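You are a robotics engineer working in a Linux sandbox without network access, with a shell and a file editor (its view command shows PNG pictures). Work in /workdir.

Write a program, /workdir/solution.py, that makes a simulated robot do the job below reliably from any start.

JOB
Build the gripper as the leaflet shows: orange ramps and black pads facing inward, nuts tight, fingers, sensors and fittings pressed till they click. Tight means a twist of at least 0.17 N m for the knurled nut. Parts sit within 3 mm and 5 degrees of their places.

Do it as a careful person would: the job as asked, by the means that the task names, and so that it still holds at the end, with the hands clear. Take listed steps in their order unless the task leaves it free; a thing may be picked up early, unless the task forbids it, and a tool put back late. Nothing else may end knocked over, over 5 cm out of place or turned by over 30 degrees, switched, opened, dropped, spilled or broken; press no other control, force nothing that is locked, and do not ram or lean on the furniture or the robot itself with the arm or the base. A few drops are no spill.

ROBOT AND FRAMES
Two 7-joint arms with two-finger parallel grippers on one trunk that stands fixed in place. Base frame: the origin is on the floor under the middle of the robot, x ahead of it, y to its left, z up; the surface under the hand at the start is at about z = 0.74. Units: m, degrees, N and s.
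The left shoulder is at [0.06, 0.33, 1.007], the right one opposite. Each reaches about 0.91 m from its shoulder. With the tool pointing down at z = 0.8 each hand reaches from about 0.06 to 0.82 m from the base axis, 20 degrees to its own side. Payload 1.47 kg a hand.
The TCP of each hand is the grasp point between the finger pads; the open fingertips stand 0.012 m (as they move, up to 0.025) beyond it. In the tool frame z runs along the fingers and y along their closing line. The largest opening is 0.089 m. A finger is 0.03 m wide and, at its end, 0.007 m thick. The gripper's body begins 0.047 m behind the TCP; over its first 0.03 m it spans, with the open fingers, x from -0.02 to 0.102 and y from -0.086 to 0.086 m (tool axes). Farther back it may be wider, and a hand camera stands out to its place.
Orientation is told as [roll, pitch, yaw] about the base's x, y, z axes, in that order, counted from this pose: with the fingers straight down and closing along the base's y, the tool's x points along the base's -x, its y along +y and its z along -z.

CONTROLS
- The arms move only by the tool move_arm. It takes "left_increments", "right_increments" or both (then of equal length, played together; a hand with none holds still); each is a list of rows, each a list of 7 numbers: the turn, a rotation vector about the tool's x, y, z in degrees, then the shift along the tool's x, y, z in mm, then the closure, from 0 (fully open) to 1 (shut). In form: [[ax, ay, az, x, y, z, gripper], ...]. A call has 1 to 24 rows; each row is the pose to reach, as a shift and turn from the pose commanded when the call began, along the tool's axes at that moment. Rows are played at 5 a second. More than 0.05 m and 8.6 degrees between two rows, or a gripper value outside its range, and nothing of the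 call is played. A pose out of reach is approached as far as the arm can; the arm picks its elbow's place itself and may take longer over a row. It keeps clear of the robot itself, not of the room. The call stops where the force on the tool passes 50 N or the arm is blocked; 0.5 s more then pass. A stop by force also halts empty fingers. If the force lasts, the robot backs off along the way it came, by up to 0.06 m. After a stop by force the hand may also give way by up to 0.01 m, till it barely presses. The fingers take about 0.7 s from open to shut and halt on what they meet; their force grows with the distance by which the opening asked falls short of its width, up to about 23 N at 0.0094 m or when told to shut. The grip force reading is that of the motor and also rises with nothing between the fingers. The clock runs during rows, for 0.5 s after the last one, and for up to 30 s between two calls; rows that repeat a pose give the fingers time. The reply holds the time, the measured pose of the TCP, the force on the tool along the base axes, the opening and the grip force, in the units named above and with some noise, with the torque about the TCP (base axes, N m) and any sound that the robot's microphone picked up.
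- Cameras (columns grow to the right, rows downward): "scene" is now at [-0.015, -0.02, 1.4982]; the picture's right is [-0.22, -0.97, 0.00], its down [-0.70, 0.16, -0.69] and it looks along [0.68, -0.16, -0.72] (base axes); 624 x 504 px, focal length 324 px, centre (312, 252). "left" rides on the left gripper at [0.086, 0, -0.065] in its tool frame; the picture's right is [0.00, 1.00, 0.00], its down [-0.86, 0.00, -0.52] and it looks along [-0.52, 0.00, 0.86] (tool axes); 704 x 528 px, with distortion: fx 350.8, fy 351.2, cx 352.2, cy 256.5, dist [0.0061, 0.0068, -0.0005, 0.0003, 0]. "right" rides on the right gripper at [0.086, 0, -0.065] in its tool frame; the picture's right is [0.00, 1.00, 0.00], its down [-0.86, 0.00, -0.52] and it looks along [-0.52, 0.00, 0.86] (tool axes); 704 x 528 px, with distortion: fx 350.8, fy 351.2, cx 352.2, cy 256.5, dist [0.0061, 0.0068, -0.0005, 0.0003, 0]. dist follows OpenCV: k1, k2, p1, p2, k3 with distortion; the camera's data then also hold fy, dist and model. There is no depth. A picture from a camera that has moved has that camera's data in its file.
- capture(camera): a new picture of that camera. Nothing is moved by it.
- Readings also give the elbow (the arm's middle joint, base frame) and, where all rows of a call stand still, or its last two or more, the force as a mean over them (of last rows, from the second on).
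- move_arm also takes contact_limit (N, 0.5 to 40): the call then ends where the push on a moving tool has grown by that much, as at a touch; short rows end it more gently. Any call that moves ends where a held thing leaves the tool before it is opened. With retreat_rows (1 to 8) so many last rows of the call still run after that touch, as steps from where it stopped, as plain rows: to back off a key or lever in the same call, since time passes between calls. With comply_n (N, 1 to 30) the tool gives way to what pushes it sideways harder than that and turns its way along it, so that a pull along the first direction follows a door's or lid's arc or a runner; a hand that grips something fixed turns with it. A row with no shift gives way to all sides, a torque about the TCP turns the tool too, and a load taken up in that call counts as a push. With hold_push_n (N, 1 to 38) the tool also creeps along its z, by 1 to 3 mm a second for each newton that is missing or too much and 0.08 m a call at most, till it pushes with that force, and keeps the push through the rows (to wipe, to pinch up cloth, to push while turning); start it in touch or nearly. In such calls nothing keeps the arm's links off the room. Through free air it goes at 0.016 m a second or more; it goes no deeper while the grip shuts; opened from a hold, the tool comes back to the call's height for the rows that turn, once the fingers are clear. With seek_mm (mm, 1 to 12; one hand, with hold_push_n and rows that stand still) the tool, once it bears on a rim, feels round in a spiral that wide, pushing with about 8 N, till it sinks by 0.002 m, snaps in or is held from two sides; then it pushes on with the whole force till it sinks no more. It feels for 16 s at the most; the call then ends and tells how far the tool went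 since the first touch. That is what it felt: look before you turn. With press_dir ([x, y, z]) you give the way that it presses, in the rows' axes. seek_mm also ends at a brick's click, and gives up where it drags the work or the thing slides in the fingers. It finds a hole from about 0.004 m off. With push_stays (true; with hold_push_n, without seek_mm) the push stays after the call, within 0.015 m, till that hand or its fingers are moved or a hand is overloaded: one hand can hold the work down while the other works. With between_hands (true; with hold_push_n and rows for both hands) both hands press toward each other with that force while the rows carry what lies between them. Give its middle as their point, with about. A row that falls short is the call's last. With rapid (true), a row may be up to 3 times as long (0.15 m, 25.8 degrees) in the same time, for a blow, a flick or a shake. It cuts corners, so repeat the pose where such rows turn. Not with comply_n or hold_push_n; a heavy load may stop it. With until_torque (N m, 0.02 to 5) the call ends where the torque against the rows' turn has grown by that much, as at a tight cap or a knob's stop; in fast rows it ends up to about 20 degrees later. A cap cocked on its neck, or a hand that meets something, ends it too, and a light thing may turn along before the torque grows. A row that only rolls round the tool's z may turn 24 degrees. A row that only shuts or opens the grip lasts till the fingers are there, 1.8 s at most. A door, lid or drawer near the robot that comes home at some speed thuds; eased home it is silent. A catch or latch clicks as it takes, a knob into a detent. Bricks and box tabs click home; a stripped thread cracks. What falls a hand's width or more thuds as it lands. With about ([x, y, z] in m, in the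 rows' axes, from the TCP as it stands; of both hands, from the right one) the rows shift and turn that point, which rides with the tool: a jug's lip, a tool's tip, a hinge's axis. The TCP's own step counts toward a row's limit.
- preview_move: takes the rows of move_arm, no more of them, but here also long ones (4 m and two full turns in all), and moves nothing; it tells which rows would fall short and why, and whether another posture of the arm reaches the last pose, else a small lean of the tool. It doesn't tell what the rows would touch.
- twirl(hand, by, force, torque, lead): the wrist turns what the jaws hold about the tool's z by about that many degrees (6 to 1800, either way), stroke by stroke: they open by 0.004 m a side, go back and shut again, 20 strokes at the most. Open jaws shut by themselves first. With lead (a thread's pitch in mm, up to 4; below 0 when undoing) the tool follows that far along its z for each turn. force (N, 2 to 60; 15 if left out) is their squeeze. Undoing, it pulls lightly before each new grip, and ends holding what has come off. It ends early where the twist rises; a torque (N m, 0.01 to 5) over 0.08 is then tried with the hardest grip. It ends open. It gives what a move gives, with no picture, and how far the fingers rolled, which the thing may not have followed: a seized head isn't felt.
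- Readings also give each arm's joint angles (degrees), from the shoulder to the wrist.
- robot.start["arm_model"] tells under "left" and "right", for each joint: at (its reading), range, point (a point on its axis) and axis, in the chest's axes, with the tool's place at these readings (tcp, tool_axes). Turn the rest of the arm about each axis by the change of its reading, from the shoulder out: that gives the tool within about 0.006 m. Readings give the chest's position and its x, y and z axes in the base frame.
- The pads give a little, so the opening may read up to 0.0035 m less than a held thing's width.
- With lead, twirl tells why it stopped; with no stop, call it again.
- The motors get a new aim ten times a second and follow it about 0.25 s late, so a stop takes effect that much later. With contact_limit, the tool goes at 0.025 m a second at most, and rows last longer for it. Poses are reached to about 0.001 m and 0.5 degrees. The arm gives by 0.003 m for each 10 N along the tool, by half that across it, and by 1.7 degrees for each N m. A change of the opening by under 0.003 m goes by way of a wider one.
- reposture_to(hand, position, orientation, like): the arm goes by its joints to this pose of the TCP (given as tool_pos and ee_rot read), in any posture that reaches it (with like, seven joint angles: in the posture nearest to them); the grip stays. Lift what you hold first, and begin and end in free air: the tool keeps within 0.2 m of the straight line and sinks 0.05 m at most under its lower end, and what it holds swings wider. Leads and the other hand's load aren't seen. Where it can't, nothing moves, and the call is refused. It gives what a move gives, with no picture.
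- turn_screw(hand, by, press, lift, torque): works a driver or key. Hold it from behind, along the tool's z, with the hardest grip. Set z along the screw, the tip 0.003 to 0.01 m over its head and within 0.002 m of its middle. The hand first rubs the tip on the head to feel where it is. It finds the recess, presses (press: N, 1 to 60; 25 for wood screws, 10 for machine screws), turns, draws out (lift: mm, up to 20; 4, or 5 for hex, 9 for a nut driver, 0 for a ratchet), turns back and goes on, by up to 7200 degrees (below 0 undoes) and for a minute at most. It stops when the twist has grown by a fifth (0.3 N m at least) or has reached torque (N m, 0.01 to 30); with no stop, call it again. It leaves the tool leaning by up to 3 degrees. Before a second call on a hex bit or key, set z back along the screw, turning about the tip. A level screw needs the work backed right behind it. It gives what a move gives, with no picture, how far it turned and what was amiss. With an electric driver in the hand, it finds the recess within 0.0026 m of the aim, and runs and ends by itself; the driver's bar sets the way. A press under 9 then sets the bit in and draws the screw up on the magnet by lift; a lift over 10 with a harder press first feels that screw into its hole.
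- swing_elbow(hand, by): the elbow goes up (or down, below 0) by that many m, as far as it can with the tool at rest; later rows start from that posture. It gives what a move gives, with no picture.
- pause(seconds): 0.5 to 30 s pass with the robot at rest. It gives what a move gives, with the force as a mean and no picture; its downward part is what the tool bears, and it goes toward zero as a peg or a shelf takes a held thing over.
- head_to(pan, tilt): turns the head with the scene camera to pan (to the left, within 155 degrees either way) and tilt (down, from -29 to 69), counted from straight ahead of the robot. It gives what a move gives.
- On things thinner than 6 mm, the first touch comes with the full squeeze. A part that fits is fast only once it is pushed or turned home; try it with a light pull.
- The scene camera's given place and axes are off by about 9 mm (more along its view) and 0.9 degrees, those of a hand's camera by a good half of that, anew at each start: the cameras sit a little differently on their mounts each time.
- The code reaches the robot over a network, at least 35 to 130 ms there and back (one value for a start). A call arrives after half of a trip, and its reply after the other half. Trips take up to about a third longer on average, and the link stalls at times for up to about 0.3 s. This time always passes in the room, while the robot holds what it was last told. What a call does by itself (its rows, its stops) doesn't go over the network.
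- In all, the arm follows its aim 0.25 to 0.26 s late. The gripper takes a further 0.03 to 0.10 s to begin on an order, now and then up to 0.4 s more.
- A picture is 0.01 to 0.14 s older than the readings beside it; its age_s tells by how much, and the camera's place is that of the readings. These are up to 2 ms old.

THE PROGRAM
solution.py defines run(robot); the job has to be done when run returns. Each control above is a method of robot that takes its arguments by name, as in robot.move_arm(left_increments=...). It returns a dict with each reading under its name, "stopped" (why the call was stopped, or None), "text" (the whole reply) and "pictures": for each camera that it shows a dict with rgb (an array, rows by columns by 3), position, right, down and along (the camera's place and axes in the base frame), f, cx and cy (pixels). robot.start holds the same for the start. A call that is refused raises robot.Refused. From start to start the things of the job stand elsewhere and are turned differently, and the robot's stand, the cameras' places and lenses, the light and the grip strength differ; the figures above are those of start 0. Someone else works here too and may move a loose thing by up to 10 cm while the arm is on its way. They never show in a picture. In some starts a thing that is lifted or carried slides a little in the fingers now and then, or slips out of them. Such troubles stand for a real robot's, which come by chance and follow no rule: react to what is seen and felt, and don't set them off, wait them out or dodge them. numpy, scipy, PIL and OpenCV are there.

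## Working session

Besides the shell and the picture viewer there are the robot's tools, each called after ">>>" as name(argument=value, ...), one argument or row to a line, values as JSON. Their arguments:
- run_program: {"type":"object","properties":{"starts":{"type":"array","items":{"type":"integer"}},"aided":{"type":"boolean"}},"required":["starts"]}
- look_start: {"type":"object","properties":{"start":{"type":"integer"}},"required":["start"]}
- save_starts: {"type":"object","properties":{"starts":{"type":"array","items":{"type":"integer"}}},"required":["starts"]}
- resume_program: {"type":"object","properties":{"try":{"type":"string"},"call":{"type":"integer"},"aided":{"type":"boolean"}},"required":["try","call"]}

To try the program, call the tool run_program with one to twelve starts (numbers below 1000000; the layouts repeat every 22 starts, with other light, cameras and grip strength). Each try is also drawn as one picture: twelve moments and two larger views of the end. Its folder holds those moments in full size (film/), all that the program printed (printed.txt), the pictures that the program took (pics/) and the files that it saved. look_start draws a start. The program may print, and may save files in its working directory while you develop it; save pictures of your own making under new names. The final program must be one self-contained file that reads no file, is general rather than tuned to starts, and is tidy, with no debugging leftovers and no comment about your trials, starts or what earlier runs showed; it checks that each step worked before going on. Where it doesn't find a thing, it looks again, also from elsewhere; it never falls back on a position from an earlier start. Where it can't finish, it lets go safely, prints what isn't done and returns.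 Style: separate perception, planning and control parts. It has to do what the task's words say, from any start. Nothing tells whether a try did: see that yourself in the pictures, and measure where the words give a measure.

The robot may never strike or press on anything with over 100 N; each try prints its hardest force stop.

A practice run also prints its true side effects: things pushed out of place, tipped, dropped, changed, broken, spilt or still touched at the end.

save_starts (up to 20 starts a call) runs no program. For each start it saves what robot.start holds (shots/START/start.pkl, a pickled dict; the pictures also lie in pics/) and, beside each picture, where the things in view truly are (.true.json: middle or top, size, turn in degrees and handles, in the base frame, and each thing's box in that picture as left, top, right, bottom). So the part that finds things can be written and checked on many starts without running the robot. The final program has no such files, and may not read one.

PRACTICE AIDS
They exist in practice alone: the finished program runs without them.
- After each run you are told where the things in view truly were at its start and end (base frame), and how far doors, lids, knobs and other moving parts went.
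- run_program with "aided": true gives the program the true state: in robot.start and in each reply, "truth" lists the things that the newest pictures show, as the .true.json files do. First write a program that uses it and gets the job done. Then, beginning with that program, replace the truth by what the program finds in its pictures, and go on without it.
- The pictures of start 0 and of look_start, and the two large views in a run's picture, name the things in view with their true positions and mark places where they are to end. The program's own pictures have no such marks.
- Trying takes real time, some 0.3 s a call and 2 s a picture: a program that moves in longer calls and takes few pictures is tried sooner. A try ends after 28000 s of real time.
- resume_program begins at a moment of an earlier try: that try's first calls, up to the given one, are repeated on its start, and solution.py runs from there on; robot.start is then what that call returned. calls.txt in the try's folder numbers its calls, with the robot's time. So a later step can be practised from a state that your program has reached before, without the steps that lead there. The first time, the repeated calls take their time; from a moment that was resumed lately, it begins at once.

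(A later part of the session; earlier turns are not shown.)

```bash
cd /workdir && ls && wc -l src/* && cat build.sh && cat src/a_head.py src/b_geometry.py src/c_models.py
```

```text
build.sh
dev
layout_stats.py
pics
runs
shots
solution.py
src
start0
v
    17 src/a_head.py
   217 src/b_geometry.py
   185 src/c_models.py
   178 src/d_vision.py
    89 src/e_body.py
   413 src/f_parts.py
   125 src/g_space.py
   293 src/h_plan.py
   224 src/i_control.py
   342 src/j_job.py
  2083 total
#!/bin/bash
# build.sh [extra files]: concatenates src/*.py and the extras into solution.py
cd /workdir; cat src/*.py "$@" > solution.py; python -c "import ast;ast.parse(open('solution.py').read())"; wc -l solution.py
"""Builds the parallel gripper of the leaflet with a two-armed robot.

Parts of this file: geometry, models of the kit, perception, planning, control, and the job itself.
Lengths are in mm and angles in degrees, except where the robot is called.
"""
import contextlib
import functools
import itertools
import re
from dataclasses import dataclass, field, replace

import cv2
import numpy as np
from scipy.optimize import least_squares
from scipy.spatial import ConvexHull
from scipy.spatial.transform import Rotation


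# ======================================================================================================================
# Geometry
# ======================================================================================================================

X, Y, Z = np.eye(3)


def unit(v):
    v = np.asarray(v, float)
    return v / np.maximum(np.linalg.norm(v, axis=-1, keepdims=True), 1e-12)


def turn(axis, degrees=1.0):
    """The rotation about an axis; the axis' length multiplies the angle."""
    return cv2.Rodrigues(np.radians(np.asarray(axis, float) * degrees))[0]


def turn_vector(rotation):
    return Rotation.from_matrix(rotation).as_rotvec(degrees=True)


def frame(position=(0, 0, 0), rotation=None):
    pose = np.eye(4)
    pose[:3, 3] = position
    if rotation is not None:
        pose[:3, :3] = rotation
    return pose


def inverse(pose):
    return frame(-pose[:3, :3].T @ pose[:3, 3], pose[:3, :3].T)


def carry(pose, points):
    return np.asarray(points, float) @ pose[:3, :3].T + pose[:3, 3]


def shifted(pose, by):
    return frame(pose[:3, 3] + by, pose[:3, :3])


def nudged(pose, step):
    """The pose shifted by step[:3] and turned about its own origin by step[3:], both in the outer axes."""
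    return frame(pose[:3, 3] + step[:3], turn(step[3:]) @ pose[:3, :3])


def gap_between(a, b):
    """Distance and angle between two poses."""
    return np.linalg.norm(a[:3, 3] - b[:3, 3]), np.linalg.norm(turn_vector(a[:3, :3] @ b[:3, :3].T))


def blend(a, b, share):
    rotation = turn(turn_vector(b[:3, :3] @ a[:3, :3].T), share) @ a[:3, :3]
    return frame(a[:3, 3] + share * (b[:3, 3] - a[:3, 3]), rotation)


def angle_between(a, b):
    return np.degrees(np.arccos(np.clip(unit(a) @ unit(b), -1, 1)))


def bearing(vector):
    return np.degrees(np.arctan2(vector[1], vector[0]))


def wrapped(degrees, period=360.0):
    return (degrees + period / 2) % period - period / 2


DOWN = np.diag([-1.0, 1.0, -1.0])


def attitude(yaw, lean=(0, 0, 0)):
    """The tool's rotation: fingers down, turned by yaw, then leant by a level rotation vector."""
    return turn(lean) @ turn(Z, yaw) @ DOWN


def lean_of(axis):
    """The level rotation vector that takes the vertical to this axis."""
    return unit(np.cross(Z, axis)) * angle_between(Z, axis)


def yaw_and_lean(rotation):
    lean = lean_of(-rotation[:, 2])
    return bearing(-(turn(lean, -1) @ rotation)[:, 0]), lean


def circle_points(radius, z, x=0.0, y=0.0, count=20):
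    angles = np.arange(count) * 2 * np.pi / count
    return np.c_[x + radius * np.cos(angles), y + radius * np.sin(angles), np.full(count, float(z))]


def rectangle_points(xs, ys, z):
    return np.array([(xs[0], ys[0], z), (xs[1], ys[0], z), (xs[1], ys[1], z), (xs[0], ys[1], z)], float)


class Solid:
    """A convex piece of a thing. A round one keeps (x, y, radius, low, high) in `drum`."""

    def __init__(self, points, colour="steel", drum=None):
        self.points, self.colour, self.drum = np.asarray(points, float), colour, drum
        hull, self.bounds = ConvexHull(self.points), (self.points.min(axis=0), self.points.max(axis=0))
        planes, self.volume = hull.equations, hull.volume
        repeated = np.tril(planes[:, :3] @ planes[:, :3].T > 0.99999, -1).any(axis=1)
        self.planes = planes[~repeated]

    def corners(self):
        """The sharp edges, as pairs of points."""
        on = np.abs(self.points @ self.planes[:, :3].T + self.planes[:, 3]) < 0.01
        shared = np.triu(on.astype(int) @ on.T.astype(int), 1)
        return [(self.points[i], self.points[j]) for i, j in np.argwhere(shared >= 2)]

    def wires(self, spacing=2.5):
        """Points along the edges."""
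        lines = [np.linspace(a, b, 2 + int(np.linalg.norm(a - b) / spacing))[1:-1] for a, b in self.corners()]
        return np.vstack([self.points] + lines)

    def distance(self, points):
        """A lower bound of the distance of points from the solid; below zero inside."""
        return (points @ self.planes[:, :3].T + self.planes[:, 3]).max(axis=-1)

    def entry(self, starts, ways, shrink=0.0):
        """Where the rays start + t * way, t from 0 to 1, enter the solid; infinite where they miss it."""
        depth = -(starts @ self.planes[:, :3].T + self.planes[:, 3] + shrink)
        rate = ways @ self.planes[:, :3].T
        rate[np.abs(rate) < 1e-9] = 1e-9
        t = depth / rate
        enter, leave = np.where(rate < 0, t, 0).max(axis=1), np.where(rate > 0, t, 1).min(axis=1)
        return np.where(np.maximum(enter, 0) < np.minimum(leave, 1), enter, np.inf)


def box(xs, ys, zs, colour="steel"):
    return Solid(list(itertools.product(xs, ys, zs)), colour)


def drum(radius, zs, colour="steel", x=0.0, y=0.0):
    return Solid(np.vstack([circle_points(radius, z, x, y) for z in zs]), colour, (x, y, radius, *zs))


def both(value):
    return -value, value


def line_mark(a, b, spacing, bright=(0, 0, 0)):
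    """Samples of a straight edge: rows of point, tangent and the way to its brighter side (zero if unknown)."""
    count = max(1, int(round(np.linalg.norm(b - a) / spacing)))
    share = 0.08 + 0.84 * (np.arange(count)[:, None] + 0.5) / count
    return np.c_[a + share * (b - a), np.tile(unit(b - a), (count, 1)), np.tile(bright, (count, 1))]


def circle_mark(radius, z, x=0.0, y=0.0, spacing=2.0, brighter_outside=0):
    points = circle_points(radius, z, x, y, max(12, int(2 * np.pi * radius / spacing)))
    outward = unit(points - (x, y, z))
    return np.c_[points, np.cross(Z, outward), brighter_outside * outward]


def rectangle_marks(xs, ys, z, spacing=2.0, brighter_outside=0):
    corners = rectangle_points(sorted(xs), sorted(ys), z)
    sides = zip(corners, np.roll(corners, -1, axis=0))
    return [line_mark(a, b, spacing, brighter_outside * np.cross(unit(b - a), Z)) for a, b in sides]


class Shape:
    """A rigid thing: convex solids, and the edges by which it is known in a picture."""

    def __init__(self, solids, marks=(), outlined=None, spacing=2.0):
        self.solids, self.spacing = list(solids), spacing
        outlined = self.solids if outlined is None else outlined
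        self.drums = [solid.drum for solid in outlined if solid.drum]
        self.marks = list(marks)
        for solid in outlined:
            if solid.drum:
                x, y, radius, *heights = solid.drum
                self.marks += [circle_mark(radius, z, x, y, spacing) for z in heights]
            else:
                self.marks += [line_mark(a, b, spacing) for a, b in solid.corners() if np.linalg.norm(a - b) > 3.5]
        self.samples = np.vstack(self.marks) if self.marks else np.zeros((0, 9))
        self.points = np.vstack([solid.points for solid in self.solids])
        self.wires = np.vstack([solid.wires() for solid in self.solids])
        self.middle = (self.points.min(axis=0) + self.points.max(axis=0)) / 2
        self.mass_centre = np.average([solid.points.mean(axis=0) for solid in self.solids], 0, [solid.volume for solid in self.solids])
        self.radius = np.linalg.norm(self.points - self.middle, axis=1).max()

    def edges(self, eye):
        """The edge samples that an eye at this point sees, with the flanks of round pieces."""
        samples = [self.samples]
        for x, y, radius, low, high in self.drums:
            distance = np.hypot(eye[0] - x, eye[1] - y)
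            if distance > 1.5 * radius:
                for angle in np.arctan2(eye[1] - y, eye[0] - x) + np.array(both(np.arccos(radius / distance))):
                    foot = np.array([x + radius * np.cos(angle), y + radius * np.sin(angle), low])
                    samples.append(line_mark(foot, foot + (high - low) * Z, self.spacing))
        samples = np.vstack(samples)
        return samples[~self.hides(samples[:, :3], eye, 0.15)]

    def hides(self, points, eye, shrink=0.0):
        ways = eye - points
        hidden = np.zeros(len(points), bool)
        nearest = np.clip(((self.middle - points) * ways).sum(axis=1) / (ways * ways).sum(axis=1), 0, 1)
        near = np.linalg.norm(points + nearest[:, None] * ways - self.middle, axis=1) < self.radius - min(shrink, 0)
        if near.any():
            for solid in self.solids:
                hidden[near] |= np.isfinite(solid.entry(points[near], ways[near], shrink))
        return hidden

    def distance(self, points):
        return np.min([solid.distance(points) for solid in self.solids], axis=0)

    def far_to_near(self, eye):
        """The solids in the order for painting: each one sits on a face of the solid that it touches."""
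        order = [self.solids[0]]
        for solid in self.solids[1:]:
            centre = solid.points.mean(axis=0)
            host = min(order, key=lambda other: other.distance(centre))
            face = host.planes[(host.planes @ np.r_[centre, 1]).argmax()]
            order.insert(len(order) if face @ np.r_[eye, 1] > 0 else 0, solid)
        return order


# ======================================================================================================================
# Models of the kit and of the hand
# ======================================================================================================================

STUD_Y, JAW_Y, FITTING_Y, SENSOR_Y, SOCKET_X = 76.0, 32.0, 19.0, 56.0, -40.0
DECK, LEDGE, BAR_LEVEL, BAR_TOP, STUD_TOP = 52.0, 44.0, 68.0, 74.0, 86.0
FULL_OPENING = 88.9


def body_shape():
    """The gripper body. Its origin is on the table under the piston; the sockets' ledge lies toward -x."""
    solids = [box((-64.5, 44.5), both(60), (0, 10.5)), drum(32, (10.5, 24), "black", x=-10),
              box(both(22), both(88), (24, DECK), "black"), box((-54, -22), both(72), (24, LEDGE), "black"),
              drum(13.8, (DECK, 57))]
    marks = [circle_mark(13.82, 57, brighter_outside=-1)]
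    for side in (-1, 1):
        pocket, socket = side * JAW_Y + np.array(both(17.76)), side * SENSOR_Y + np.array(both(10.4))
        across = SOCKET_X + np.array(both(9.44))
        marks += rectangle_marks(both(13.46), pocket, 57, 2.5, -1) + rectangle_marks(across, socket, 51, 2.5, -1)
        marks.append(circle_mark(9.57, 51, SOCKET_X, side * FITTING_Y, brighter_outside=-1))
        solids += [box(both(13.46), pocket, (DECK, 57)), box(across, socket, (LEDGE, 51)),
                   drum(9.57, (LEDGE, 51), x=SOCKET_X, y=side * FITTING_Y), drum(3, (DECK, STUD_TOP), y=side * STUD_Y)]
    return Shape(solids, marks, outlined=[])


def leaflet_shape(foot, y_low, y_high, floor):
    """The room that a leaflet on its stand may take: it rises from its foot and leans back."""
    side = ((foot, floor), (foot + 170, floor + 290), (foot + 250, floor + 290), (foot + 250, floor))
    return Shape([Solid([(x, y, z) for x, z in side for y in (y_low - 5, y_high + 5)])], outlined=[])


def piston_shape():
    return Shape([drum(11, (0, 14), "brass"), drum(5, (14, 22.8), "brass")])


def jaw_shape():
    """The ramp points along +x."""
    ramp = box((14, 19.6), both(6), (8, 16), "orange")
    tip = Solid(np.vstack([rectangle_points(both(6), both(6), 35), rectangle_points(both(4.35), both(4.35), 37)]))
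    return Shape([box(both(14), both(10), (0, 16)), box(both(6), both(6), (16, 35)), tip, ramp])


def bush_shape():
    return Shape([drum(8, (0, 16), "yellow")], [circle_mark(3.33, z, brighter_outside=1) for z in (0, 16)])


def bar_shape():
    """Its length lies along y."""
    marks = [circle_mark(6.2, 6)]
    for side in (-1, 1):
        marks += [circle_mark(3.65, 6, y=side * STUD_Y)] + rectangle_marks(both(7.7), side * JAW_Y + np.array(both(7.7)), 6)
    return Shape([box(both(18), both(88), (0, 6), "blue")], marks, spacing=4)


def nut_shape():
    return Shape([drum(7, (0, 5)), drum(12.5, (5, 16))], [circle_mark(3.25, 16)])


def fitting_shape(colour):
    solids = [drum(6, (0, 7.5)), drum(7.9, (7.5, 21.4), colour), drum(6.7, (21.4, 26), colour)]
    return Shape(solids, [circle_mark(2.85, 26, brighter_outside=1)], outlined=solids[1:])


def sensor_shape():
    """Its wider side lies along y."""
    return Shape([box(both(6), both(7), (0, 27.5), "green"), drum(2.9, (27.5, 28), "yellow")])


def finger_shape():
    """The pad looks along +x."""
    blade = Solid([(x, y, z) for x, z in ((-11, 21.5), (11, 21.5), (11, 52), (2.4, 52)) for y in both(9)], "white")
    return Shape([box(both(11), both(11), (0, 21.5), "white"), blade, box((11, 13), both(8), (32, 51), "black")])


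@dataclass(frozen=True)
class Pinch:
    """Two opposite faces to hold a part by. `axis` is their bearing in the part's frame; None on a round part."""
    axis: float | None
    width: float
    breadth: float
    low: float
    high: float
    tips: tuple = ()  # the heights of the fingertips at which the part can be fitted, the best first


@dataclass(frozen=True, eq=False)
class Kind:
    name: str
    shape: Shape
    symmetry: int  # how many turns about its axis look alike; 0 for a round part
    pinches: tuple
    count: int

    def rests(self):
        """The poses in which it can rest on a table, with its middle over the origin; upright comes first."""
        faces = Solid(self.shape.points).planes
        downs = {0: (-Z, X, Z), 1: (-Z, X, -X, Y, -Y, Z), 2: (-Z, X, Y, Z)}[self.symmetry]
        rests = []
        for down in downs:
            room = -(faces[:, :3] @ self.shape.mass_centre + faces[:, 3]) / np.maximum(faces[:, :3] @ down, 1e-6)
            normal = faces[room.argmin(), :3] if self.symmetry or down[2] else unit(faces[room.argmin(), :3] * (1, 0, 1))
            rotation = turn(lean_of(-normal), -1) if normal[2] < 0.99 else turn(X, 180)
            middle, low = rotation @ self.shape.middle, (self.shape.points @ rotation[2]).min()
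            rests.append(frame((-middle[0], -middle[1], -low), rotation))
        return rests


PISTON = Kind("piston", piston_shape(), 0, (Pinch(None, 22, 0, 0, 14, (6.5,)), Pinch(None, 10, 0, 14, 22.5)), 1)
JAW = Kind("jaw", jaw_shape(), 1, (Pinch(90, 20, 28, 0, 16, (6.5,)), Pinch(90, 12, 12, 16, 35, (17.5,)),
                                   Pinch(0, 12, 12, 16, 35, (17.5,))), 2)
BUSH = Kind("bush", bush_shape(), 0, (Pinch(None, 16, 0, 0, 16, (3,)),), 2)
BAR = Kind("guide bar", bar_shape(), 2, (Pinch(0, 36, 176, 0, 6, (-8, -4, 1)),), 1)
NUT = Kind("nut", nut_shape(), 0, (Pinch(None, 25, 0, 5, 16, (4,)),), 2)
BLUE_FITTING = Kind("blue fitting", fitting_shape("blue"), 0, (Pinch(None, 16, 0, 7.5, 21.4, (9,)),), 1)
RED_FITTING = Kind("red fitting", fitting_shape("red"), 0, BLUE_FITTING.pinches, 1)
SENSOR = Kind("sensor", sensor_shape(), 2, (Pinch(90, 14, 12, 0, 27.5, (9,)), Pinch(0, 12, 14, 0, 27.5, (9,))), 2)
FINGER = Kind("finger", finger_shape(), 1, (Pinch(90, 22, 22, 0, 21.5, (3,)), Pinch(0, 22, 22, 0, 21.5)), 2)
KINDS = (PISTON, JAW, BUSH, BAR, NUT, BLUE_FITTING, RED_FITTING, SENSOR, FINGER)
BODY = body_shape()


@dataclass(frozen=True, eq=False)
class Seat:
    """Where a part belongs, in the body's frame."""
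    name: str
    kind: Kind
    pose: np.ndarray
    depth: float  # the part first meets its counterpart this far above the seat
    fixing: str = "lay"


def leaflet_steps():
    """The seats in the leaflet's order. Left is the body's +y side."""
    def pair(kind, x, y, z, depth, fixing="lay", facing=0):
        return [Seat(f"{name} {kind.name}", kind, frame((x, side * y, z), turn(Z, -facing * side)), depth, fixing)
                for name, side in (("left", 1), ("right", -1))]

    return (Seat("piston", PISTON, frame((0, 0, DECK)), 5),
            *pair(JAW, 0, JAW_Y, DECK, 7, facing=90),
            *pair(BUSH, 0, STUD_Y, DECK, STUD_TOP - DECK),
            Seat("guide bar", BAR, frame((0, 0, BAR_LEVEL)), 21),
            *pair(NUT, 0, STUD_Y, BAR_TOP, STUD_TOP - BAR_TOP, "screw"),
            Seat("blue fitting", BLUE_FITTING, frame((SOCKET_X, FITTING_Y, LEDGE)), 7, "click"),
            Seat("red fitting", RED_FITTING, frame((SOCKET_X, -FITTING_Y, LEDGE)), 7, "click"),
            *pair(SENSOR, SOCKET_X, SENSOR_Y, LEDGE, 7, "click"),
            *pair(FINGER, 0, JAW_Y, BAR_TOP + 1.2, 14, "click", facing=90))


SEATS = leaflet_steps()


def settled(kind, pose, floor):
    """The pose in which a part comes to rest when it is let go on the table."""
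    rest = max(kind.rests, key=lambda rest: rest[2, :3] @ pose[2, :3])
    rotation = turn(lean_of(pose[:3, :3] @ rest[2, :3]), -1) @ pose[:3, :3] if kind.symmetry or pose[2, 2] > 0.7 else pose[:3, :3]
    middle = carry(pose, kind.shape.middle) - rotation @ kind.shape.middle
    return frame((*middle[:2], floor - (kind.shape.points @ rotation[2]).min()), rotation)


def link_angle(opening):
    """The fingers swing on links 55 mm long; this is how far these lean outward."""
    return np.degrees(np.arcsin((opening / 2 - 9) / 55))


def fingertip(opening):
    """How far the fingertips stand beyond the TCP."""
    return 55 * np.cos(np.radians(link_angle(opening))) - 30.04


@functools.lru_cache(maxsize=None)
def hand_shape(opening):
    """The gripper with its camera, in the tool's frame. The two pads come first."""
    tip, half = fingertip(opening), opening / 2
    pad = [(x, y, z) for y in (half, half + 7) for x, z in
           ((-15, tip - 38), (15, tip - 38), (-15, tip - 2), (15, tip - 2), (-13, tip), (13, tip))]
    back = box(both(10), (half + 6, half + 13), (tip - 45, tip - 8)).points
    knuckle = np.array([(0, -2, 61), (0, 25, 48), (0, 30, 40), (0, 15, 5)]) @ turn(X, link_angle(opening)) + (0, 35, -85)
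    links = [(x, y, z) for x in both(12.5) for y, z in ((half + 1, tip - 38), (half + 16, tip - 38), (10, -50), (10, -68), *knuckle[:, 1:])]
    solids = [Solid(np.array(points) * (1, side, 1), "black") for points in (pad, back, links) for side in (-1, 1)]
    palm = Solid(np.vstack([rectangle_points(both(25), both(54), -47), rectangle_points(both(38), both(54), -120)]))
    solids += [palm, box((25, 110), both(22), (-100, -52)), box((-57, -25), both(16), (-125, -76)), drum(50, (-290, -120))]
    return Shape(solids, outlined=[])
```

```bash
cd /workdir && cat src/j_job.py
```

```text
# ======================================================================================================================
# The job
# ======================================================================================================================

TABLE_HEIGHT = 740.0
FIRST_LOOKS = (("right", 500, -80, -15), ("left", 500, 120, 15), ("right", 480, -330, -15), ("right", 400, -80, -15))

# Pictures for the right hand, mirrored for the left: the point looked at (from the body), bearing, slant and distance.
SURVEY = (((-110, -130, 0), 0, 15, 290), ((-15, 0, 54), -10, 40, 190), ((-40, -230, 0), -60, 25, 290), ((-15, 0, 54), -90, 5, 180),
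          ((70, -130, 0), -170, 20, 270), ((-15, 0, 54), -180, 35, 180), ((-15, 0, 54), -270, 5, 180), ((0, -130, 0), -270, 30, 280))
SEARCH = (((-170, -60, 0), 0, 5, 260), ((-120, -280, 0), -30, 10, 260), ((130, -300, 0), -20, 30, 280), ((140, -80, 0), 0, 25, 250),
          ((0, -80, 10), -260, 45, 200), ((40, -30, 10), -190, 40, 210))

TRIES_PER_SEAT, PLANS_PER_MOVE = 14, 12
PITCH, THREAD, TORQUE = 1.0, 6.2, 0.23  # the nuts' pitch and their way on the studs in mm, and the twist to reach in N m


class Job:
    """Fills the seats in the leaflet's order. After any trouble it clears the hands, looks again and plans anew."""

    def __init__(self, robot):
        self.rig = Rig(robot)
        self.arms = {arm.side: arm for arm in self.rig.arms}
        self.bench = self.planner = None
        self.surveyed, self.surveys = False, 0
        self.carried = self.imprint = None  # the move whose part is in a hand, and how it lies there
        self.fixed = None  # the last seat whose part was felt to be home and fast
        self.overlooked = []  # places at which a close view didn't show the part that was mapped there

    @property
    def open_seats(self):
        return SEATS[self.bench.filled if self.bench else 0:]

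    def build(self):
        for arm in self.rig.arms:
            with contextlib.suppress(Trouble):
                arm.park()
        for seat in SEATS:
            for _ in range(TRIES_PER_SEAT):
                if seat not in self.open_seats:
                    break
                try:
                    self.advance(seat)
                except (Trouble, ArithmeticError, LookupError, ValueError, cv2.error) as trouble:
                    print(f"{seat.name}: {trouble}")
                    self.clear_hands()
                    self.surveyed = False
            if seat in self.open_seats:
                return

    def advance(self, seat):
        """Makes one move toward filling the seat."""
        if not self.surveyed:
            self.survey(seat)
            if (seat.fixing == "lay" or self.fixed is seat) and self.bench.fill():
                return
        arm, move = self.plan(seat)
        self.take(arm, move)
        if move.way_out is not None:
            self.bring(arm, move)
        if move.seat:
            self.fit(arm, move)
        else:
            self.set_down(arm, move)

    def plan(self, seat):
        """The next move that the robot's own preview agrees with, and its arm made ready."""
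        for _ in range(PLANS_PER_MOVE):
            move = self.planner.next_move(seat)
            if move is None:
                break
            arm = self.ready(move.reach.side)
            beyond = arm.shortfall([move.hover, move.grasp, move.arrival, move.release])
            if beyond is None:
                return arm, move
            self.planner.avoid(move.reach, move.grasp if beyond < 2 else move.release, 2)
        self.planner.failures.clear()
        raise Trouble("there is no way to take such a part")

    # Getting about ----------------------------------------------------------------------------------------------------

    def space(self):
        """For moves among the parts; or, as long as they aren't mapped, well above them and short of the leaflet."""
        if self.surveyed:
            return Space.on(self.bench, self.carried and self.carried.part)
        if not self.bench:
            return Space(TABLE_HEIGHT + 90)
        x, y, z = self.bench.body[:3, 3]
        return Space(z + 90, self.bench.assembly + [(leaflet_shape(x + 165, y - 600, y + 600, z), np.eye(4))])

    def travel(self, arm, goal):
        shapes = [(hand_shape(round(max(arm.opening, arm.asked_opening))), np.eye(4))]
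        if self.carried:
            shapes.append((self.carried.part.kind.shape, inverse(self.carried.grip.tool)))
        waypoints = route(arm.reach, self.space(), shapes, arm.aim, goal, arm.roll)
        if waypoints is None:
            raise Trouble(f"the {arm.side} hand has no free way")
        arm.go(waypoints)

    def withdraw(self, arm):
        """Takes an empty hand up out of the work and parks it."""
        rise = TABLE_HEIGHT + 200 - arm.aim[2, 3]
        if rise > 0:
            first = shifted(arm.aim, min(rise, 40) * Z)
            inward = min(max(arm.reach.stretch(first) - 570, 0), 50) * unit((arm.reach.shoulder - first[:3, 3]) * (1, 1, 0))
            with contextlib.suppress(Trouble):
                arm.go([first, shifted(arm.aim, rise * Z + inward)])
        with contextlib.suppress(Trouble):
            arm.go([shifted(arm.aim, max(arm.home[2, 3] - arm.aim[2, 3], 0) * Z - 30 * X), arm.home])
        with contextlib.suppress(Trouble):
            arm.park()
        if not arm.parked:
            raise Trouble(f"the {arm.side} arm didn't get out of the way")

    def ready(self, side):
        """That arm, in a good posture and with the other one out of its way."""
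        for arm in self.rig.arms:
            if arm.cramped if arm.side == side else not arm.parked:
                self.withdraw(arm)
        return self.arms[side]

    def clear_hands(self):
        """Sets down what is held and parks both arms."""
        for arm in self.rig.arms:
            if arm.holds and self.carried:
                with contextlib.suppress(Trouble):
                    self.put_aside(arm, self.carried)
            if not arm.parked:
                with contextlib.suppress(Trouble):
                    if arm.closure == 1.0:
                        arm.let_go(max(arm.opening + 8, 12))
                    self.carried = None
                    self.withdraw(arm)

    # Looking ----------------------------------------------------------------------------------------------------------

    def find_body(self):
        for side, x, y, yaw in FIRST_LOOKS:
            arm = self.ready(side)
            self.travel(arm, frame((x, y, TABLE_HEIGHT + 260), attitude(yaw)))
            body, support = find_body(arm.look(), TABLE_HEIGHT)
            if support > 0.45:
                return body
        raise Trouble("the gripper's body isn't in sight")

    def photograph(self, plan):
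        """Takes the pictures of a plan with both hands, from other bearings at each survey."""
        views, aside = [], wrapped(17 * self.surveys, 60)
        for side in sorted(self.arms, key=lambda side: self.arms[side].parked):
            arm, mirror = self.ready(side), self.arms[side].reach.sign
            arm.set_opening(FULL_OPENING)
            for point, heading, slant, distance in plan:
                target = self.bench.body[:3, 3] + np.multiply(point, (1, mirror, 1))
                for pose in itertools.islice(viewpoints(arm.reach, self.space(), target, mirror * heading + aside, slant, distance), 1):
                    try:
                        self.travel(arm, pose)
                        views.append(arm.look())
                    except Trouble:
                        self.withdraw(arm)
        return views

    def survey(self, seat):
        """Maps the bench; the first time, it also finds the body and where the cameras really sit."""
        if not self.planner:
            self.bench = None
            self.bench = Bench(self.find_body())
        views = self.photograph(SURVEY)
        if not self.planner:
            self.bench.body, agreeing = calibrate(views, self.bench.body)
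            if len(agreeing) < 2 or min(agreeing.values()) < 3:
                raise Trouble("the pictures of the body don't agree")
            self.planner = Planner(self.bench, [arm.reach for arm in self.rig.arms])
        self.bench.map(views)
        if len(self.bench.loose) < len(self.open_seats):
            self.bench.map(views + self.photograph(SEARCH))
        self.surveys += 1
        if not any(part.kind is seat.kind for part in self.bench.loose):
            raise Trouble("no such part is in sight")
        self.surveyed = True

    def relocate(self, arm, part):
        """Takes a close look at the part. The map is believed instead if it has shown the part there a second time."""
        pose = locate(arm.look(), part, self.bench)
        if pose is not None:
            part.pose = pose
        elif not any(np.linalg.norm(part.middle - place) < 3 for place in self.overlooked):
            self.overlooked.append(part.middle)
            raise Trouble("the part isn't where it was")

    def check_load(self, arm, move):
        """Looks at the part in the hand, and takes a slide into the grip."""
        slide = self.imprint.slide(arm.look())
        if slide is not None:
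            move.grip = replace(move.grip, tool=inverse(shifted(self.imprint.held, slide * Z)))

    # Handling ---------------------------------------------------------------------------------------------------------

    def take(self, arm, move):
        """Closes the fingers on the part and notes how it lies between them."""
        arm.set_opening(move.opening)
        self.travel(arm, move.hover)
        if move.way_out is not None:
            self.relocate(arm, move.part)
        if arm.feel([shifted(move.hover, -12 * move.way_in), move.grasp], 4) > 2.5 and arm.feel([move.grasp], 3) > 2.5:
            self.give_up(arm, move, "the fingers met something on their way to the part")
        if abs(arm.grip() - move.grip.width) > 3.5:
            self.give_up(arm, move, "the fingers didn't close on the part")
        planned, middle = inverse(move.grip.tool), move.part.kind.shape.middle
        error = carry(inverse(arm.pose), move.part.middle) - carry(planned, middle)
        self.imprint = Imprint(arm.look(), move.part.kind, shifted(planned, error * (1, 0, 1)), self.bench.things(without=move.part))
        move.grip = replace(move.grip, tool=inverse(self.imprint.held))
        self.carried = move

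    def give_up(self, arm, move, reason):
        """Leaves the part where it is, and backs off."""
        self.planner.avoid(move.reach, move.grasp)
        self.carried = None
        arm.let_go(move.opening)
        arm.feel([move.hover], 10)
        raise Trouble(reason)

    def bring(self, arm, move):
        """Lifts the part and carries it to above its goal."""
        start = arm.aim
        if arm.feel([shifted(start, 3 * Z + 15 * move.way_out), shifted(start, HOVER * move.way_out)], 10) > 5:
            arm.feel([start], 10)
            self.give_up(arm, move, "the part doesn't come free")
        self.travel(arm, move.arrival)
        if abs(arm.opening - move.grip.width) > 3.5:
            raise Trouble("the part has shifted in the fingers")
        self.check_load(arm, move)
        if move.seat:
            arm.feel([shifted(move.release, (move.seat.depth + 4) * Z)], 4)

    def put_aside(self, arm, move):
        """Takes the part in the hand to a free place on the table."""
        rise = move.arrival[2, 3] - arm.aim[2, 3]
        if rise > 0 and np.linalg.norm(arm.aim[:2, 3] - move.release[:2, 3]) < 15 and arm.feel([shifted(arm.aim, rise * Z)], 15) > 5:
            raise Trouble("the part doesn't come free")
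        move = self.carried = (self.planner.to_table(move, move.seat) or self.planner.to_table(move, None)
                               or replace(move, goal=move.part.pose, seat=None))
        self.travel(arm, move.arrival)
        self.check_load(arm, move)
        self.set_down(arm, move)

    def set_down(self, arm, move):
        for limit in (3, 5):
            arm.feel([shifted(move.release, min(15, self.height(arm, move)) * Z), shifted(move.release, -10 * Z)], limit)
            if self.height(arm, move) < 2:
                break
        if self.height(arm, move) > 12:
            self.planner.avoid(move.reach, move.release, 2)
            raise Trouble("the place on the table isn't free")
        self.let_go(arm, move, HOVER)
        move.part.pose = settled(move.part.kind, move.goal, self.bench.ground.z)

    def let_go(self, arm, move, rise):
        arm.let_go(move.opening)
        self.carried = None
        arm.go([shifted(arm.aim, 10 * Z), shifted(arm.aim, rise * Z)], 15)

    @staticmethod
    def height(arm, move):
        """How far the part in the hand is above its goal."""
        return arm.pose[2, 3] - move.release[2, 3]

    # Fitting ----------------------------------------------------------------------------------------------------------

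    def fit(self, arm, move):
        """Sends the part home, makes it fast, lets go and looks whether it is there."""
        seat = move.seat
        self.rig.sounds.clear()
        self.insert(arm, move, THREAD if seat.fixing == "screw" else 0.0)
        if seat.fixing == "click":
            self.latch(arm, move)
        elif seat.fixing == "screw":
            self.screw_down(arm, move)
        self.let_go(arm, move, 35)
        self.fixed, pose = seat, pose_in_seat([arm.look()], seat, self.bench)
        move.part.pose = move.part.pose if pose is None else pose
        if pose is None or not self.bench.fill():
            raise Trouble("the part isn't seen in its place")

    def insert(self, arm, move, level):
        """Lowers the part till it rests so far above its seat: gently, then more firmly, then feeling round for the way."""
        for limit, seeking in ((6, False), (12, False), (8, True), (8, True)):
            if seeking:
                arm.seek(10, 3)
                self.check_load(arm, move)
            target = shifted(arm.aim, (level - self.height(arm, move)) * Z) if seeking else shifted(move.release, level * Z)
            if self.height(arm, move) > level - 1 or seeking:
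                arm.feel([shifted(target, -(1 + limit / 3) * Z)], limit)
            if self.height(arm, move) < level + 1.5 or self.rig.latched:
                return
        self.planner.avoid(move.reach, move.release)
        raise Trouble("the part doesn't go in")

    def latch(self, arm, move):
        """Presses the part till it clicks, or holds against a light pull."""
        for limit in (10, 15, 19):
            if self.rig.latched:
                return
            arm.feel([shifted(arm.aim, -(1 + limit / 2.2) * Z)], limit)
        if not self.rig.latched:
            pressed = self.height(arm, move)
            arm.feel([shifted(arm.aim, 2.5 * Z)], 3)
            if self.height(arm, move) > pressed + 1.2 or "pop" in self.rig.sounds:
                raise Trouble("the part doesn't click home")

    def screw_down(self, arm, move):
        """Turns the nut down till it is tight. One that binds early is backed off and started again."""
        way = min(self.height(arm, move), THREAD)
        for _ in range(3):
            turned = self.tighten(arm, move, way)
            if turned > 360 * (way / PITCH - 1.5):
                return
            arm.twirl(-(turned + 90), 2 * TORQUE, -PITCH)
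            arm.let_go(move.opening)
        raise Trouble("the nut binds before it is down")

    def tighten(self, arm, move, way):
        """Turns the nut, which has so far to go, till the twist has risen twice running. Returns the angle turned."""
        turned, stops = 0.0, 0
        while True:
            rolled, risen = arm.twirl(90 if stops else 720, TORQUE, PITCH)
            turned, stops = turned + rolled, stops + 1 if risen else 0
            if stops == 2:
                return turned
            if turned > 360 * (way / PITCH + 4) or rolled < 1 and not risen:
                raise Trouble("the nut doesn't tighten")
            arm.go([shifted(move.release, max(way - turned / 360 * PITCH, 0) * Z)])


def run(robot):
    job = Job(robot)
    try:
        job.build()
    finally:
        job.clear_hands()
        print("Not done: " + ", ".join(seat.name for seat in job.open_seats) if job.open_seats else "The gripper is built.")
```

```bash
cd /workdir && cat src/i_control.py src/g_space.py
```

```text
# ======================================================================================================================
# Control
# ======================================================================================================================

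ROWS_PER_CALL = 22
HOME_JOINTS = [-125, 22, 103, 118, -23, 69, -22]


class Trouble(Exception):
    """A step didn't work out; the job may try it again."""


def nearest_on(poses, pose):
    """The pose on a path that lies nearest to another."""
    line = [blend(a, b, share) for a, b in zip(poses, poses[1:]) for share in np.linspace(0, 1, 16)]
    return min(line, key=lambda other: np.linalg.norm(other[:3, 3] - pose[:3, 3]))


class Aim:
    """A Kalman filter for an arm's commanded pose, from which rows count but which no reading tells."""
    FRESH, ARRIVAL, DRIFT = (np.diag(np.repeat(spread, 3) ** 2) for spread in ((1.0, 0.3), (0.7, 0.12), (0.07, 0.02)))

    def __init__(self, pose):
        self.pose, self.doubt = pose, self.FRESH.copy()

    def follow(self, pose):
        """Over a step, an error in the turn grows into one in the place."""
        growth = np.eye(6)
        growth[:3, 3:] = np.cross(np.eye(3), np.radians(pose[:3, 3] - self.pose[:3, 3])).T
        self.pose, self.doubt = pose, growth @ self.doubt @ growth.T + self.DRIFT

    def blur(self, way):
        self.doubt[:3, :3] += np.outer(way, way)

    def correct(self, measured):
        """Takes in the pose at which the arm has come to rest in free air."""
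        miss = np.r_[measured[:3, 3] - self.pose[:3, 3], turn_vector(measured[:3, :3] @ self.pose[:3, :3].T)]
        surprising = miss ** 2 > 12 * np.diag(self.doubt + self.ARRIVAL)
        doubt = self.doubt + np.diag(surprising * miss ** 2)
        gain = doubt @ np.linalg.inv(doubt + self.ARRIVAL)
        self.pose, self.doubt = nudged(self.pose, gain @ miss), doubt - gain @ doubt


class Rig:
    """The robot with its latest readings."""

    def __init__(self, robot):
        self.robot, self.readings, self.sounds = robot, robot.start, []
        self.arms = [Arm(self, side) for side in ("left", "right")]

    def call(self, name, **arguments):
        try:
            self.readings = getattr(self.robot, name)(**arguments)
        except self.robot.Refused as refusal:
            raise Trouble(f"{name} was refused: {refusal}") from None
        self.sounds += re.findall(r"snap|click|pop|crack|thud", str(self.readings.get("heard", "")))
        return self.readings

    @property
    def latched(self):
        """Whether the last latch that was heard took hold."""
        return [sound for sound in self.sounds if sound in ("snap", "click", "pop")][-1:] in (["snap"], ["click"])


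class Arm:
    """One arm with its gripper and camera."""

    def __init__(self, rig, side):
        self.rig, self.side = rig, side
        start = rig.robot.start
        shoulder = np.asarray(start["chest position"]) + start["arm_model"][side]["point"][0] @ np.asarray(start["chest axes"])
        self.reach = Reach(side, 1000 * shoulder)
        self.closure = 0.0
        self.take_aim()
        self.mount = Mount(inverse(self.pose) @ stated_pose(self.picture()))

    def reading(self, name):
        return np.asarray(self.rig.readings[f"{self.side}_{name}"], float)

    @property
    def pose(self):
        return frame(1000 * self.reading("tool_pos"), Rotation.from_euler("xyz", self.reading("ee_rot"), degrees=True).as_matrix() @ DOWN)

    @property
    def aim(self):
        return self.commanded.pose

    @property
    def opening(self):
        return 1000 * float(self.reading("grip_width"))

    @property
    def roll(self):
        return float(self.reading("joint angles")[6])

    def rows(self, poses):
        rows, last = [], np.zeros(3)
        for step in (inverse(self.aim) @ pose for pose in poses):
            short = turn_vector(step[:3, :3])
            last = min(short, short - 360 * unit(short), key=lambda way: np.linalg.norm(way - last))
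            rows.append(np.r_[last, step[:3, 3], self.closure].tolist())
        return {f"{self.side}_increments": rows}

    def play(self, poses, **options):
        """Plays poses that lie a row apart. Returns whether a touch, as asked by contact_limit, ended them."""
        for first in range(0, len(poses), ROWS_PER_CALL):
            batch, began = poses[first:first + ROWS_PER_CALL], self.aim
            reply = self.rig.call("move_arm", **self.rows(batch), **options)
            if "on the row's line" in (reply["stopped"] or ""):
                self.commanded.follow(nearest_on([began] + batch, self.pose))
                self.commanded.blur(2 * unit(batch[-1][:3, 3] - began[:3, 3]))
                return True
            if reply["stopped"] or "out of reach" in reply["text"]:
                self.take_aim()
                raise Trouble(f"the {self.side} hand was held up: {reply['stopped'] or 'out of reach'}")
            self.commanded.follow(batch[-1])
        return False

    def take_aim(self):
        """Starts anew from the measured pose, after a call that left the commanded one unknown."""
        self.commanded = Aim(self.pose)

    def through(self, waypoints, step=40.0):
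        poses, roll = [self.aim], self.roll
        for waypoint in waypoints:
            poses += self.reach.between(poses[-1], waypoint, step, roll)
            roll = None
        return poses[1:]

    def go(self, waypoints, step=40.0):
        """Moves through free air and comes to rest."""
        self.play(self.through(waypoints, step) + [waypoints[-1]] * 2)
        self.commanded.correct(self.pose)

    def feel(self, waypoints, limit):
        """Moves slowly till it is there or the push has grown by the limit, and then stops pushing. Returns the way left."""
        began, poses = self.aim, self.through(waypoints, 4.0)
        if not self.play(poses + poses[-1:] * 2, contact_limit=limit):
            reached = nearest_on([began] + poses, self.pose)
            if np.linalg.norm(self.reading("ft_force")) < 1.8:
                self.commanded.correct(self.pose)
            elif gap_between(reached, self.aim)[0] > 2:
                self.play([reached] * 3)
        return gap_between(self.pose, waypoints[-1])[0]

    def grip(self):
        self.closure = 1.0
        self.play([self.aim] * 4)
        return self.opening

    def let_go(self, opening):
        self.set_opening(opening)
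        self.play([self.aim] * 4)

    @property
    def holds(self):
        return self.closure == 1.0 and self.opening > 3

    def seek(self, force, width):
        """Pushes down and feels round for an opening."""
        try:
            self.rig.call("move_arm", **self.rows([self.aim] * 4), hold_push_n=force, seek_mm=width,
                          press_dir=(-Z @ self.aim[:3, :3]).tolist())
        finally:
            self.take_aim()

    def twirl(self, degrees, torque, lead):
        """Turns what is between the fingers. Returns how far they rolled, and whether the twist rose to the torque."""
        try:
            reply = self.rig.call("twirl", hand=self.side, by=degrees, force=15, torque=torque, lead=lead)
        finally:
            self.take_aim()
            self.set_opening(self.opening)
        return reply.get("fingers rolled", 0.0), "torque asked" in (reply["stopped"] or "")

    @property
    def home(self):
        return frame((450, -560 * self.reach.sign, 980), attitude(-170 * self.reach.sign))

    @property
    def parked(self):
        return gap_between(self.pose, self.home)[0] < 15

    @property
    def cramped(self):
        """Whether the shoulder has folded over or a joint nears the end of its range."""
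        joints = self.reading("joint angles")
        return joints[1] < 3 or np.abs(joints[[0, 2, 4]]).max() > 150

    def shortfall(self, waypoints):
        """The number of the first of these poses that the arm would fall short of; None if it reaches them all."""
        poses, ends = [self.aim], []
        for number, waypoint in enumerate(waypoints):
            steps = self.reach.between(poses[-1], waypoint, 1000, None if number else self.roll, 120)
            poses, ends = poses + steps, ends + [number] * len(steps)
        try:
            row = re.search(r"fall short: rows? (\d+)", self.rig.robot.preview_move(**self.rows(poses[1:]))["text"])
        except self.rig.robot.Refused:
            return None
        return ends[int(row.group(1)) - 1] if row else None

    def park(self):
        """Goes aside, from free air, and takes up a posture with room in every joint."""
        try:
            self.rig.call("reposture_to", hand=self.side, position=(self.home[:3, 3] / 1000).tolist(),
                          orientation=[0, 0, yaw_and_lean(self.home[:3, :3])[0]], like=HOME_JOINTS)
        finally:
            self.take_aim()

    def set_opening(self, opening):
        """Takes effect with the next rows."""
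        self.closure = float(np.clip(1 - opening / FULL_OPENING, 0, 1))

    @property
    def asked_opening(self):
        return (1 - self.closure) * FULL_OPENING

    def picture(self):
        return self.rig.robot.capture(camera=self.side)["pictures"][self.side]

    def look(self):
        return View(self.picture(), self.mount, self.pose, self.opening)


# ======================================================================================================================
# Planning: reach, free space and routes
# ======================================================================================================================

ARM_LENGTH, WRIST_BACK, WRIST_ASIDE = 638.0, 247.0, 76.0
ROLL_MIDDLE, ROLL_RANGE = 157.0, 142.0
WRIST = Shape([box(both(50), both(50), both(50))], outlined=[])


class Reach:
    """Which tool poses one arm can take, and which way round its wrist gets from one to the next."""

    def __init__(self, side, shoulder):
        self.side, self.sign, self.shoulder = side, (1 if side == "right" else -1), np.asarray(shoulder, float)

    def wrist(self, pose):
        """Where the wrist's bending joint is: behind the hand, and off its axis toward the shoulder."""
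        behind, axis = pose[:3, 3] - WRIST_BACK * pose[:3, 2], pose[:3, 2]
        return behind + WRIST_ASIDE * unit(np.cross(axis, np.cross(self.shoulder - behind, axis)))

    def stretch(self, pose):
        return np.linalg.norm(self.wrist(pose) - self.shoulder)

    def middle_yaw(self, pose):
        return bearing(pose[:3, 3] - WRIST_BACK * pose[:3, 2] - self.shoulder) - self.sign * ROLL_MIDDLE

    def roll(self, pose):
        """How far the last joint is from the middle of its range."""
        return self.sign * wrapped(self.middle_yaw(pose) - yaw_and_lean(pose[:3, :3])[0])

    def allows(self, pose):
        return 260 < self.stretch(pose) < ARM_LENGTH and abs(self.roll(pose)) < ROLL_RANGE

    def strain(self, pose):
        """A cost that grows toward the ends of the arm's range."""
        return (self.roll(pose) / 90) ** 2 + max(0.0, self.stretch(pose) - 590, (400 - self.stretch(pose)) / 2) / 25

    def between(self, a, b, step=40.0, roll=None, twist=8.0):
        """Poses from a (left out) to b in even steps. `roll` is the last joint's reading at a, where known."""
        (yaw_a, lean_a), (yaw_b, lean_b) = yaw_and_lean(a[:3, :3]), yaw_and_lean(b[:3, :3])
        near_a = self.middle_yaw(a) - self.sign * (self.roll(a) if roll is None else roll)
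        near_b = self.middle_yaw(b) - self.sign * self.roll(b)
        yaw_a, yaw_b = near_a + wrapped(yaw_a - near_a), near_b + wrapped(yaw_b - near_b)
        swing = abs(yaw_b - yaw_a) + np.linalg.norm(lean_b - lean_a)
        count = max(1, int(np.ceil(max(np.linalg.norm(b[:3, 3] - a[:3, 3]) / step, swing / twist))))
        return [frame(a[:3, 3] + s * (b[:3, 3] - a[:3, 3]), attitude(yaw_a + s * (yaw_b - yaw_a), lean_a + s * (lean_b - lean_a)))
                for s in np.arange(1, count + 1) / count]


class Space:
    """What a hand and its load must keep clear of: the table, known things and other clutter."""

    def __init__(self, floor, things=(), clutter=np.zeros((0, 3))):
        self.floor, self.things = floor, [(shape, inverse(pose), carry(pose, shape.middle)) for shape, pose in things]
        self.points = np.vstack([clutter] + [carry(pose, shape.wires) for shape, pose in things])

    @classmethod
    def on(cls, bench, without=None):
        return cls(bench.ground.z, bench.things(without) + [(leaflet, np.eye(4)) for leaflet in bench.ground.leaflets], bench.clutter)

    def headroom(self, shape, pose):
        return carry(pose, shape.points)[:, 2].min() - self.floor

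    def gap(self, shape, pose, enough=15.0):
        """The shape's distance from everything but the table, up to `enough`."""
        corners, gap = carry(pose, shape.points), enough
        bounds = corners.min(axis=0) - enough, corners.max(axis=0) + enough
        near = carry(inverse(pose), self.points[((self.points > bounds[0]) & (self.points < bounds[1])).all(axis=1)])
        for solid in shape.solids if len(near) else ():
            gap = solid.distance(near[((near > solid.bounds[0] - gap) & (near < solid.bounds[1] + gap)).all(axis=1)]).min(initial=gap)
            if gap < 0:
                return gap
        for other, into, middle in self.things:
            close = corners[np.linalg.norm(corners - middle, axis=1) < other.radius + gap]
            if len(close):
                gap = min(gap, other.distance(carry(into, close)).min())
        return gap

    def clear(self, shapes, pose, margin):
        """`shapes` are (shape, its pose in the tool's frame)."""
        return all(self.headroom(shape, pose @ held) >= margin and self.gap(shape, pose @ held, margin + 1) >= margin
                   for shape, held in shapes)

    def admits(self, reach, pose):
        """Whether the arm can take this pose with its wrist free."""
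        return reach.allows(pose) and self.clear([(WRIST, np.eye(4))], frame(reach.wrist(pose)), 10)


def route(reach, space, shapes, start, goal, roll=None, margin=14.0):
    """Waypoints from start to goal: straight if that is free, else over the lowest free level. None if there is none."""
    def free(waypoints):
        poses = reach.between(start, waypoints[0], 12, roll)
        for a, b in zip(waypoints, waypoints[1:]):
            poses += reach.between(a, b, 12)
        ends = [min(np.linalg.norm(pose[:2, 3] - end[:2, 3]) + gap_between(pose, end)[1] for end in (start, goal)) for pose in poses]
        return all(reach.stretch(pose) < ARM_LENGTH + 8 and space.clear(shapes, pose, min(margin, 2 + end / 2))
                   for pose, end in zip(poses, ends))

    if free([goal]):
        return [goal]
    for rise in (0, 25, 50, 80, 120):
        level = max(start[2, 3], goal[2, 3]) + rise
        for inward in (0, 40):
            above = [shifted(end, (level - end[2, 3]) * Z - inward * unit((end[:3, 3] - reach.shoulder) * (1, 1, 0)))
                     for end in (start, goal)]
            if free(above + [goal]):
                return above + [goal]
    return None


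SIGHT = unit((-0.42, 0, 0.91))  # a line of sight, in the tool's frame, that passes well clear of the fingers
CAMERA = np.array([86.0, 0.0, -65.0])


def viewpoints(reach, space, target, heading, slant, distance, opening=FULL_OPENING):
    """Tool poses that look at a point, the best first: along a bearing, slanting from the vertical by about so much."""
    options = itertools.product(range(-90, 91, 15), range(-5, 50, 5), (0, 25, 50, 90))
    for aside, tried, back in sorted(options, key=lambda o: abs(o[0]) / 2 + abs(o[1] - slant) + o[2] / 3):
        across = turn(Z, heading + aside) @ Y
        rotation = attitude(heading + aside, across * (angle_between(SIGHT, Z) - tried))
        pose = frame(target - rotation @ ((distance + back) * SIGHT + CAMERA), rotation)
        if reach.allows(pose) and space.clear([(hand_shape(round(opening)), np.eye(4))], pose, 15):
            yield pose
```

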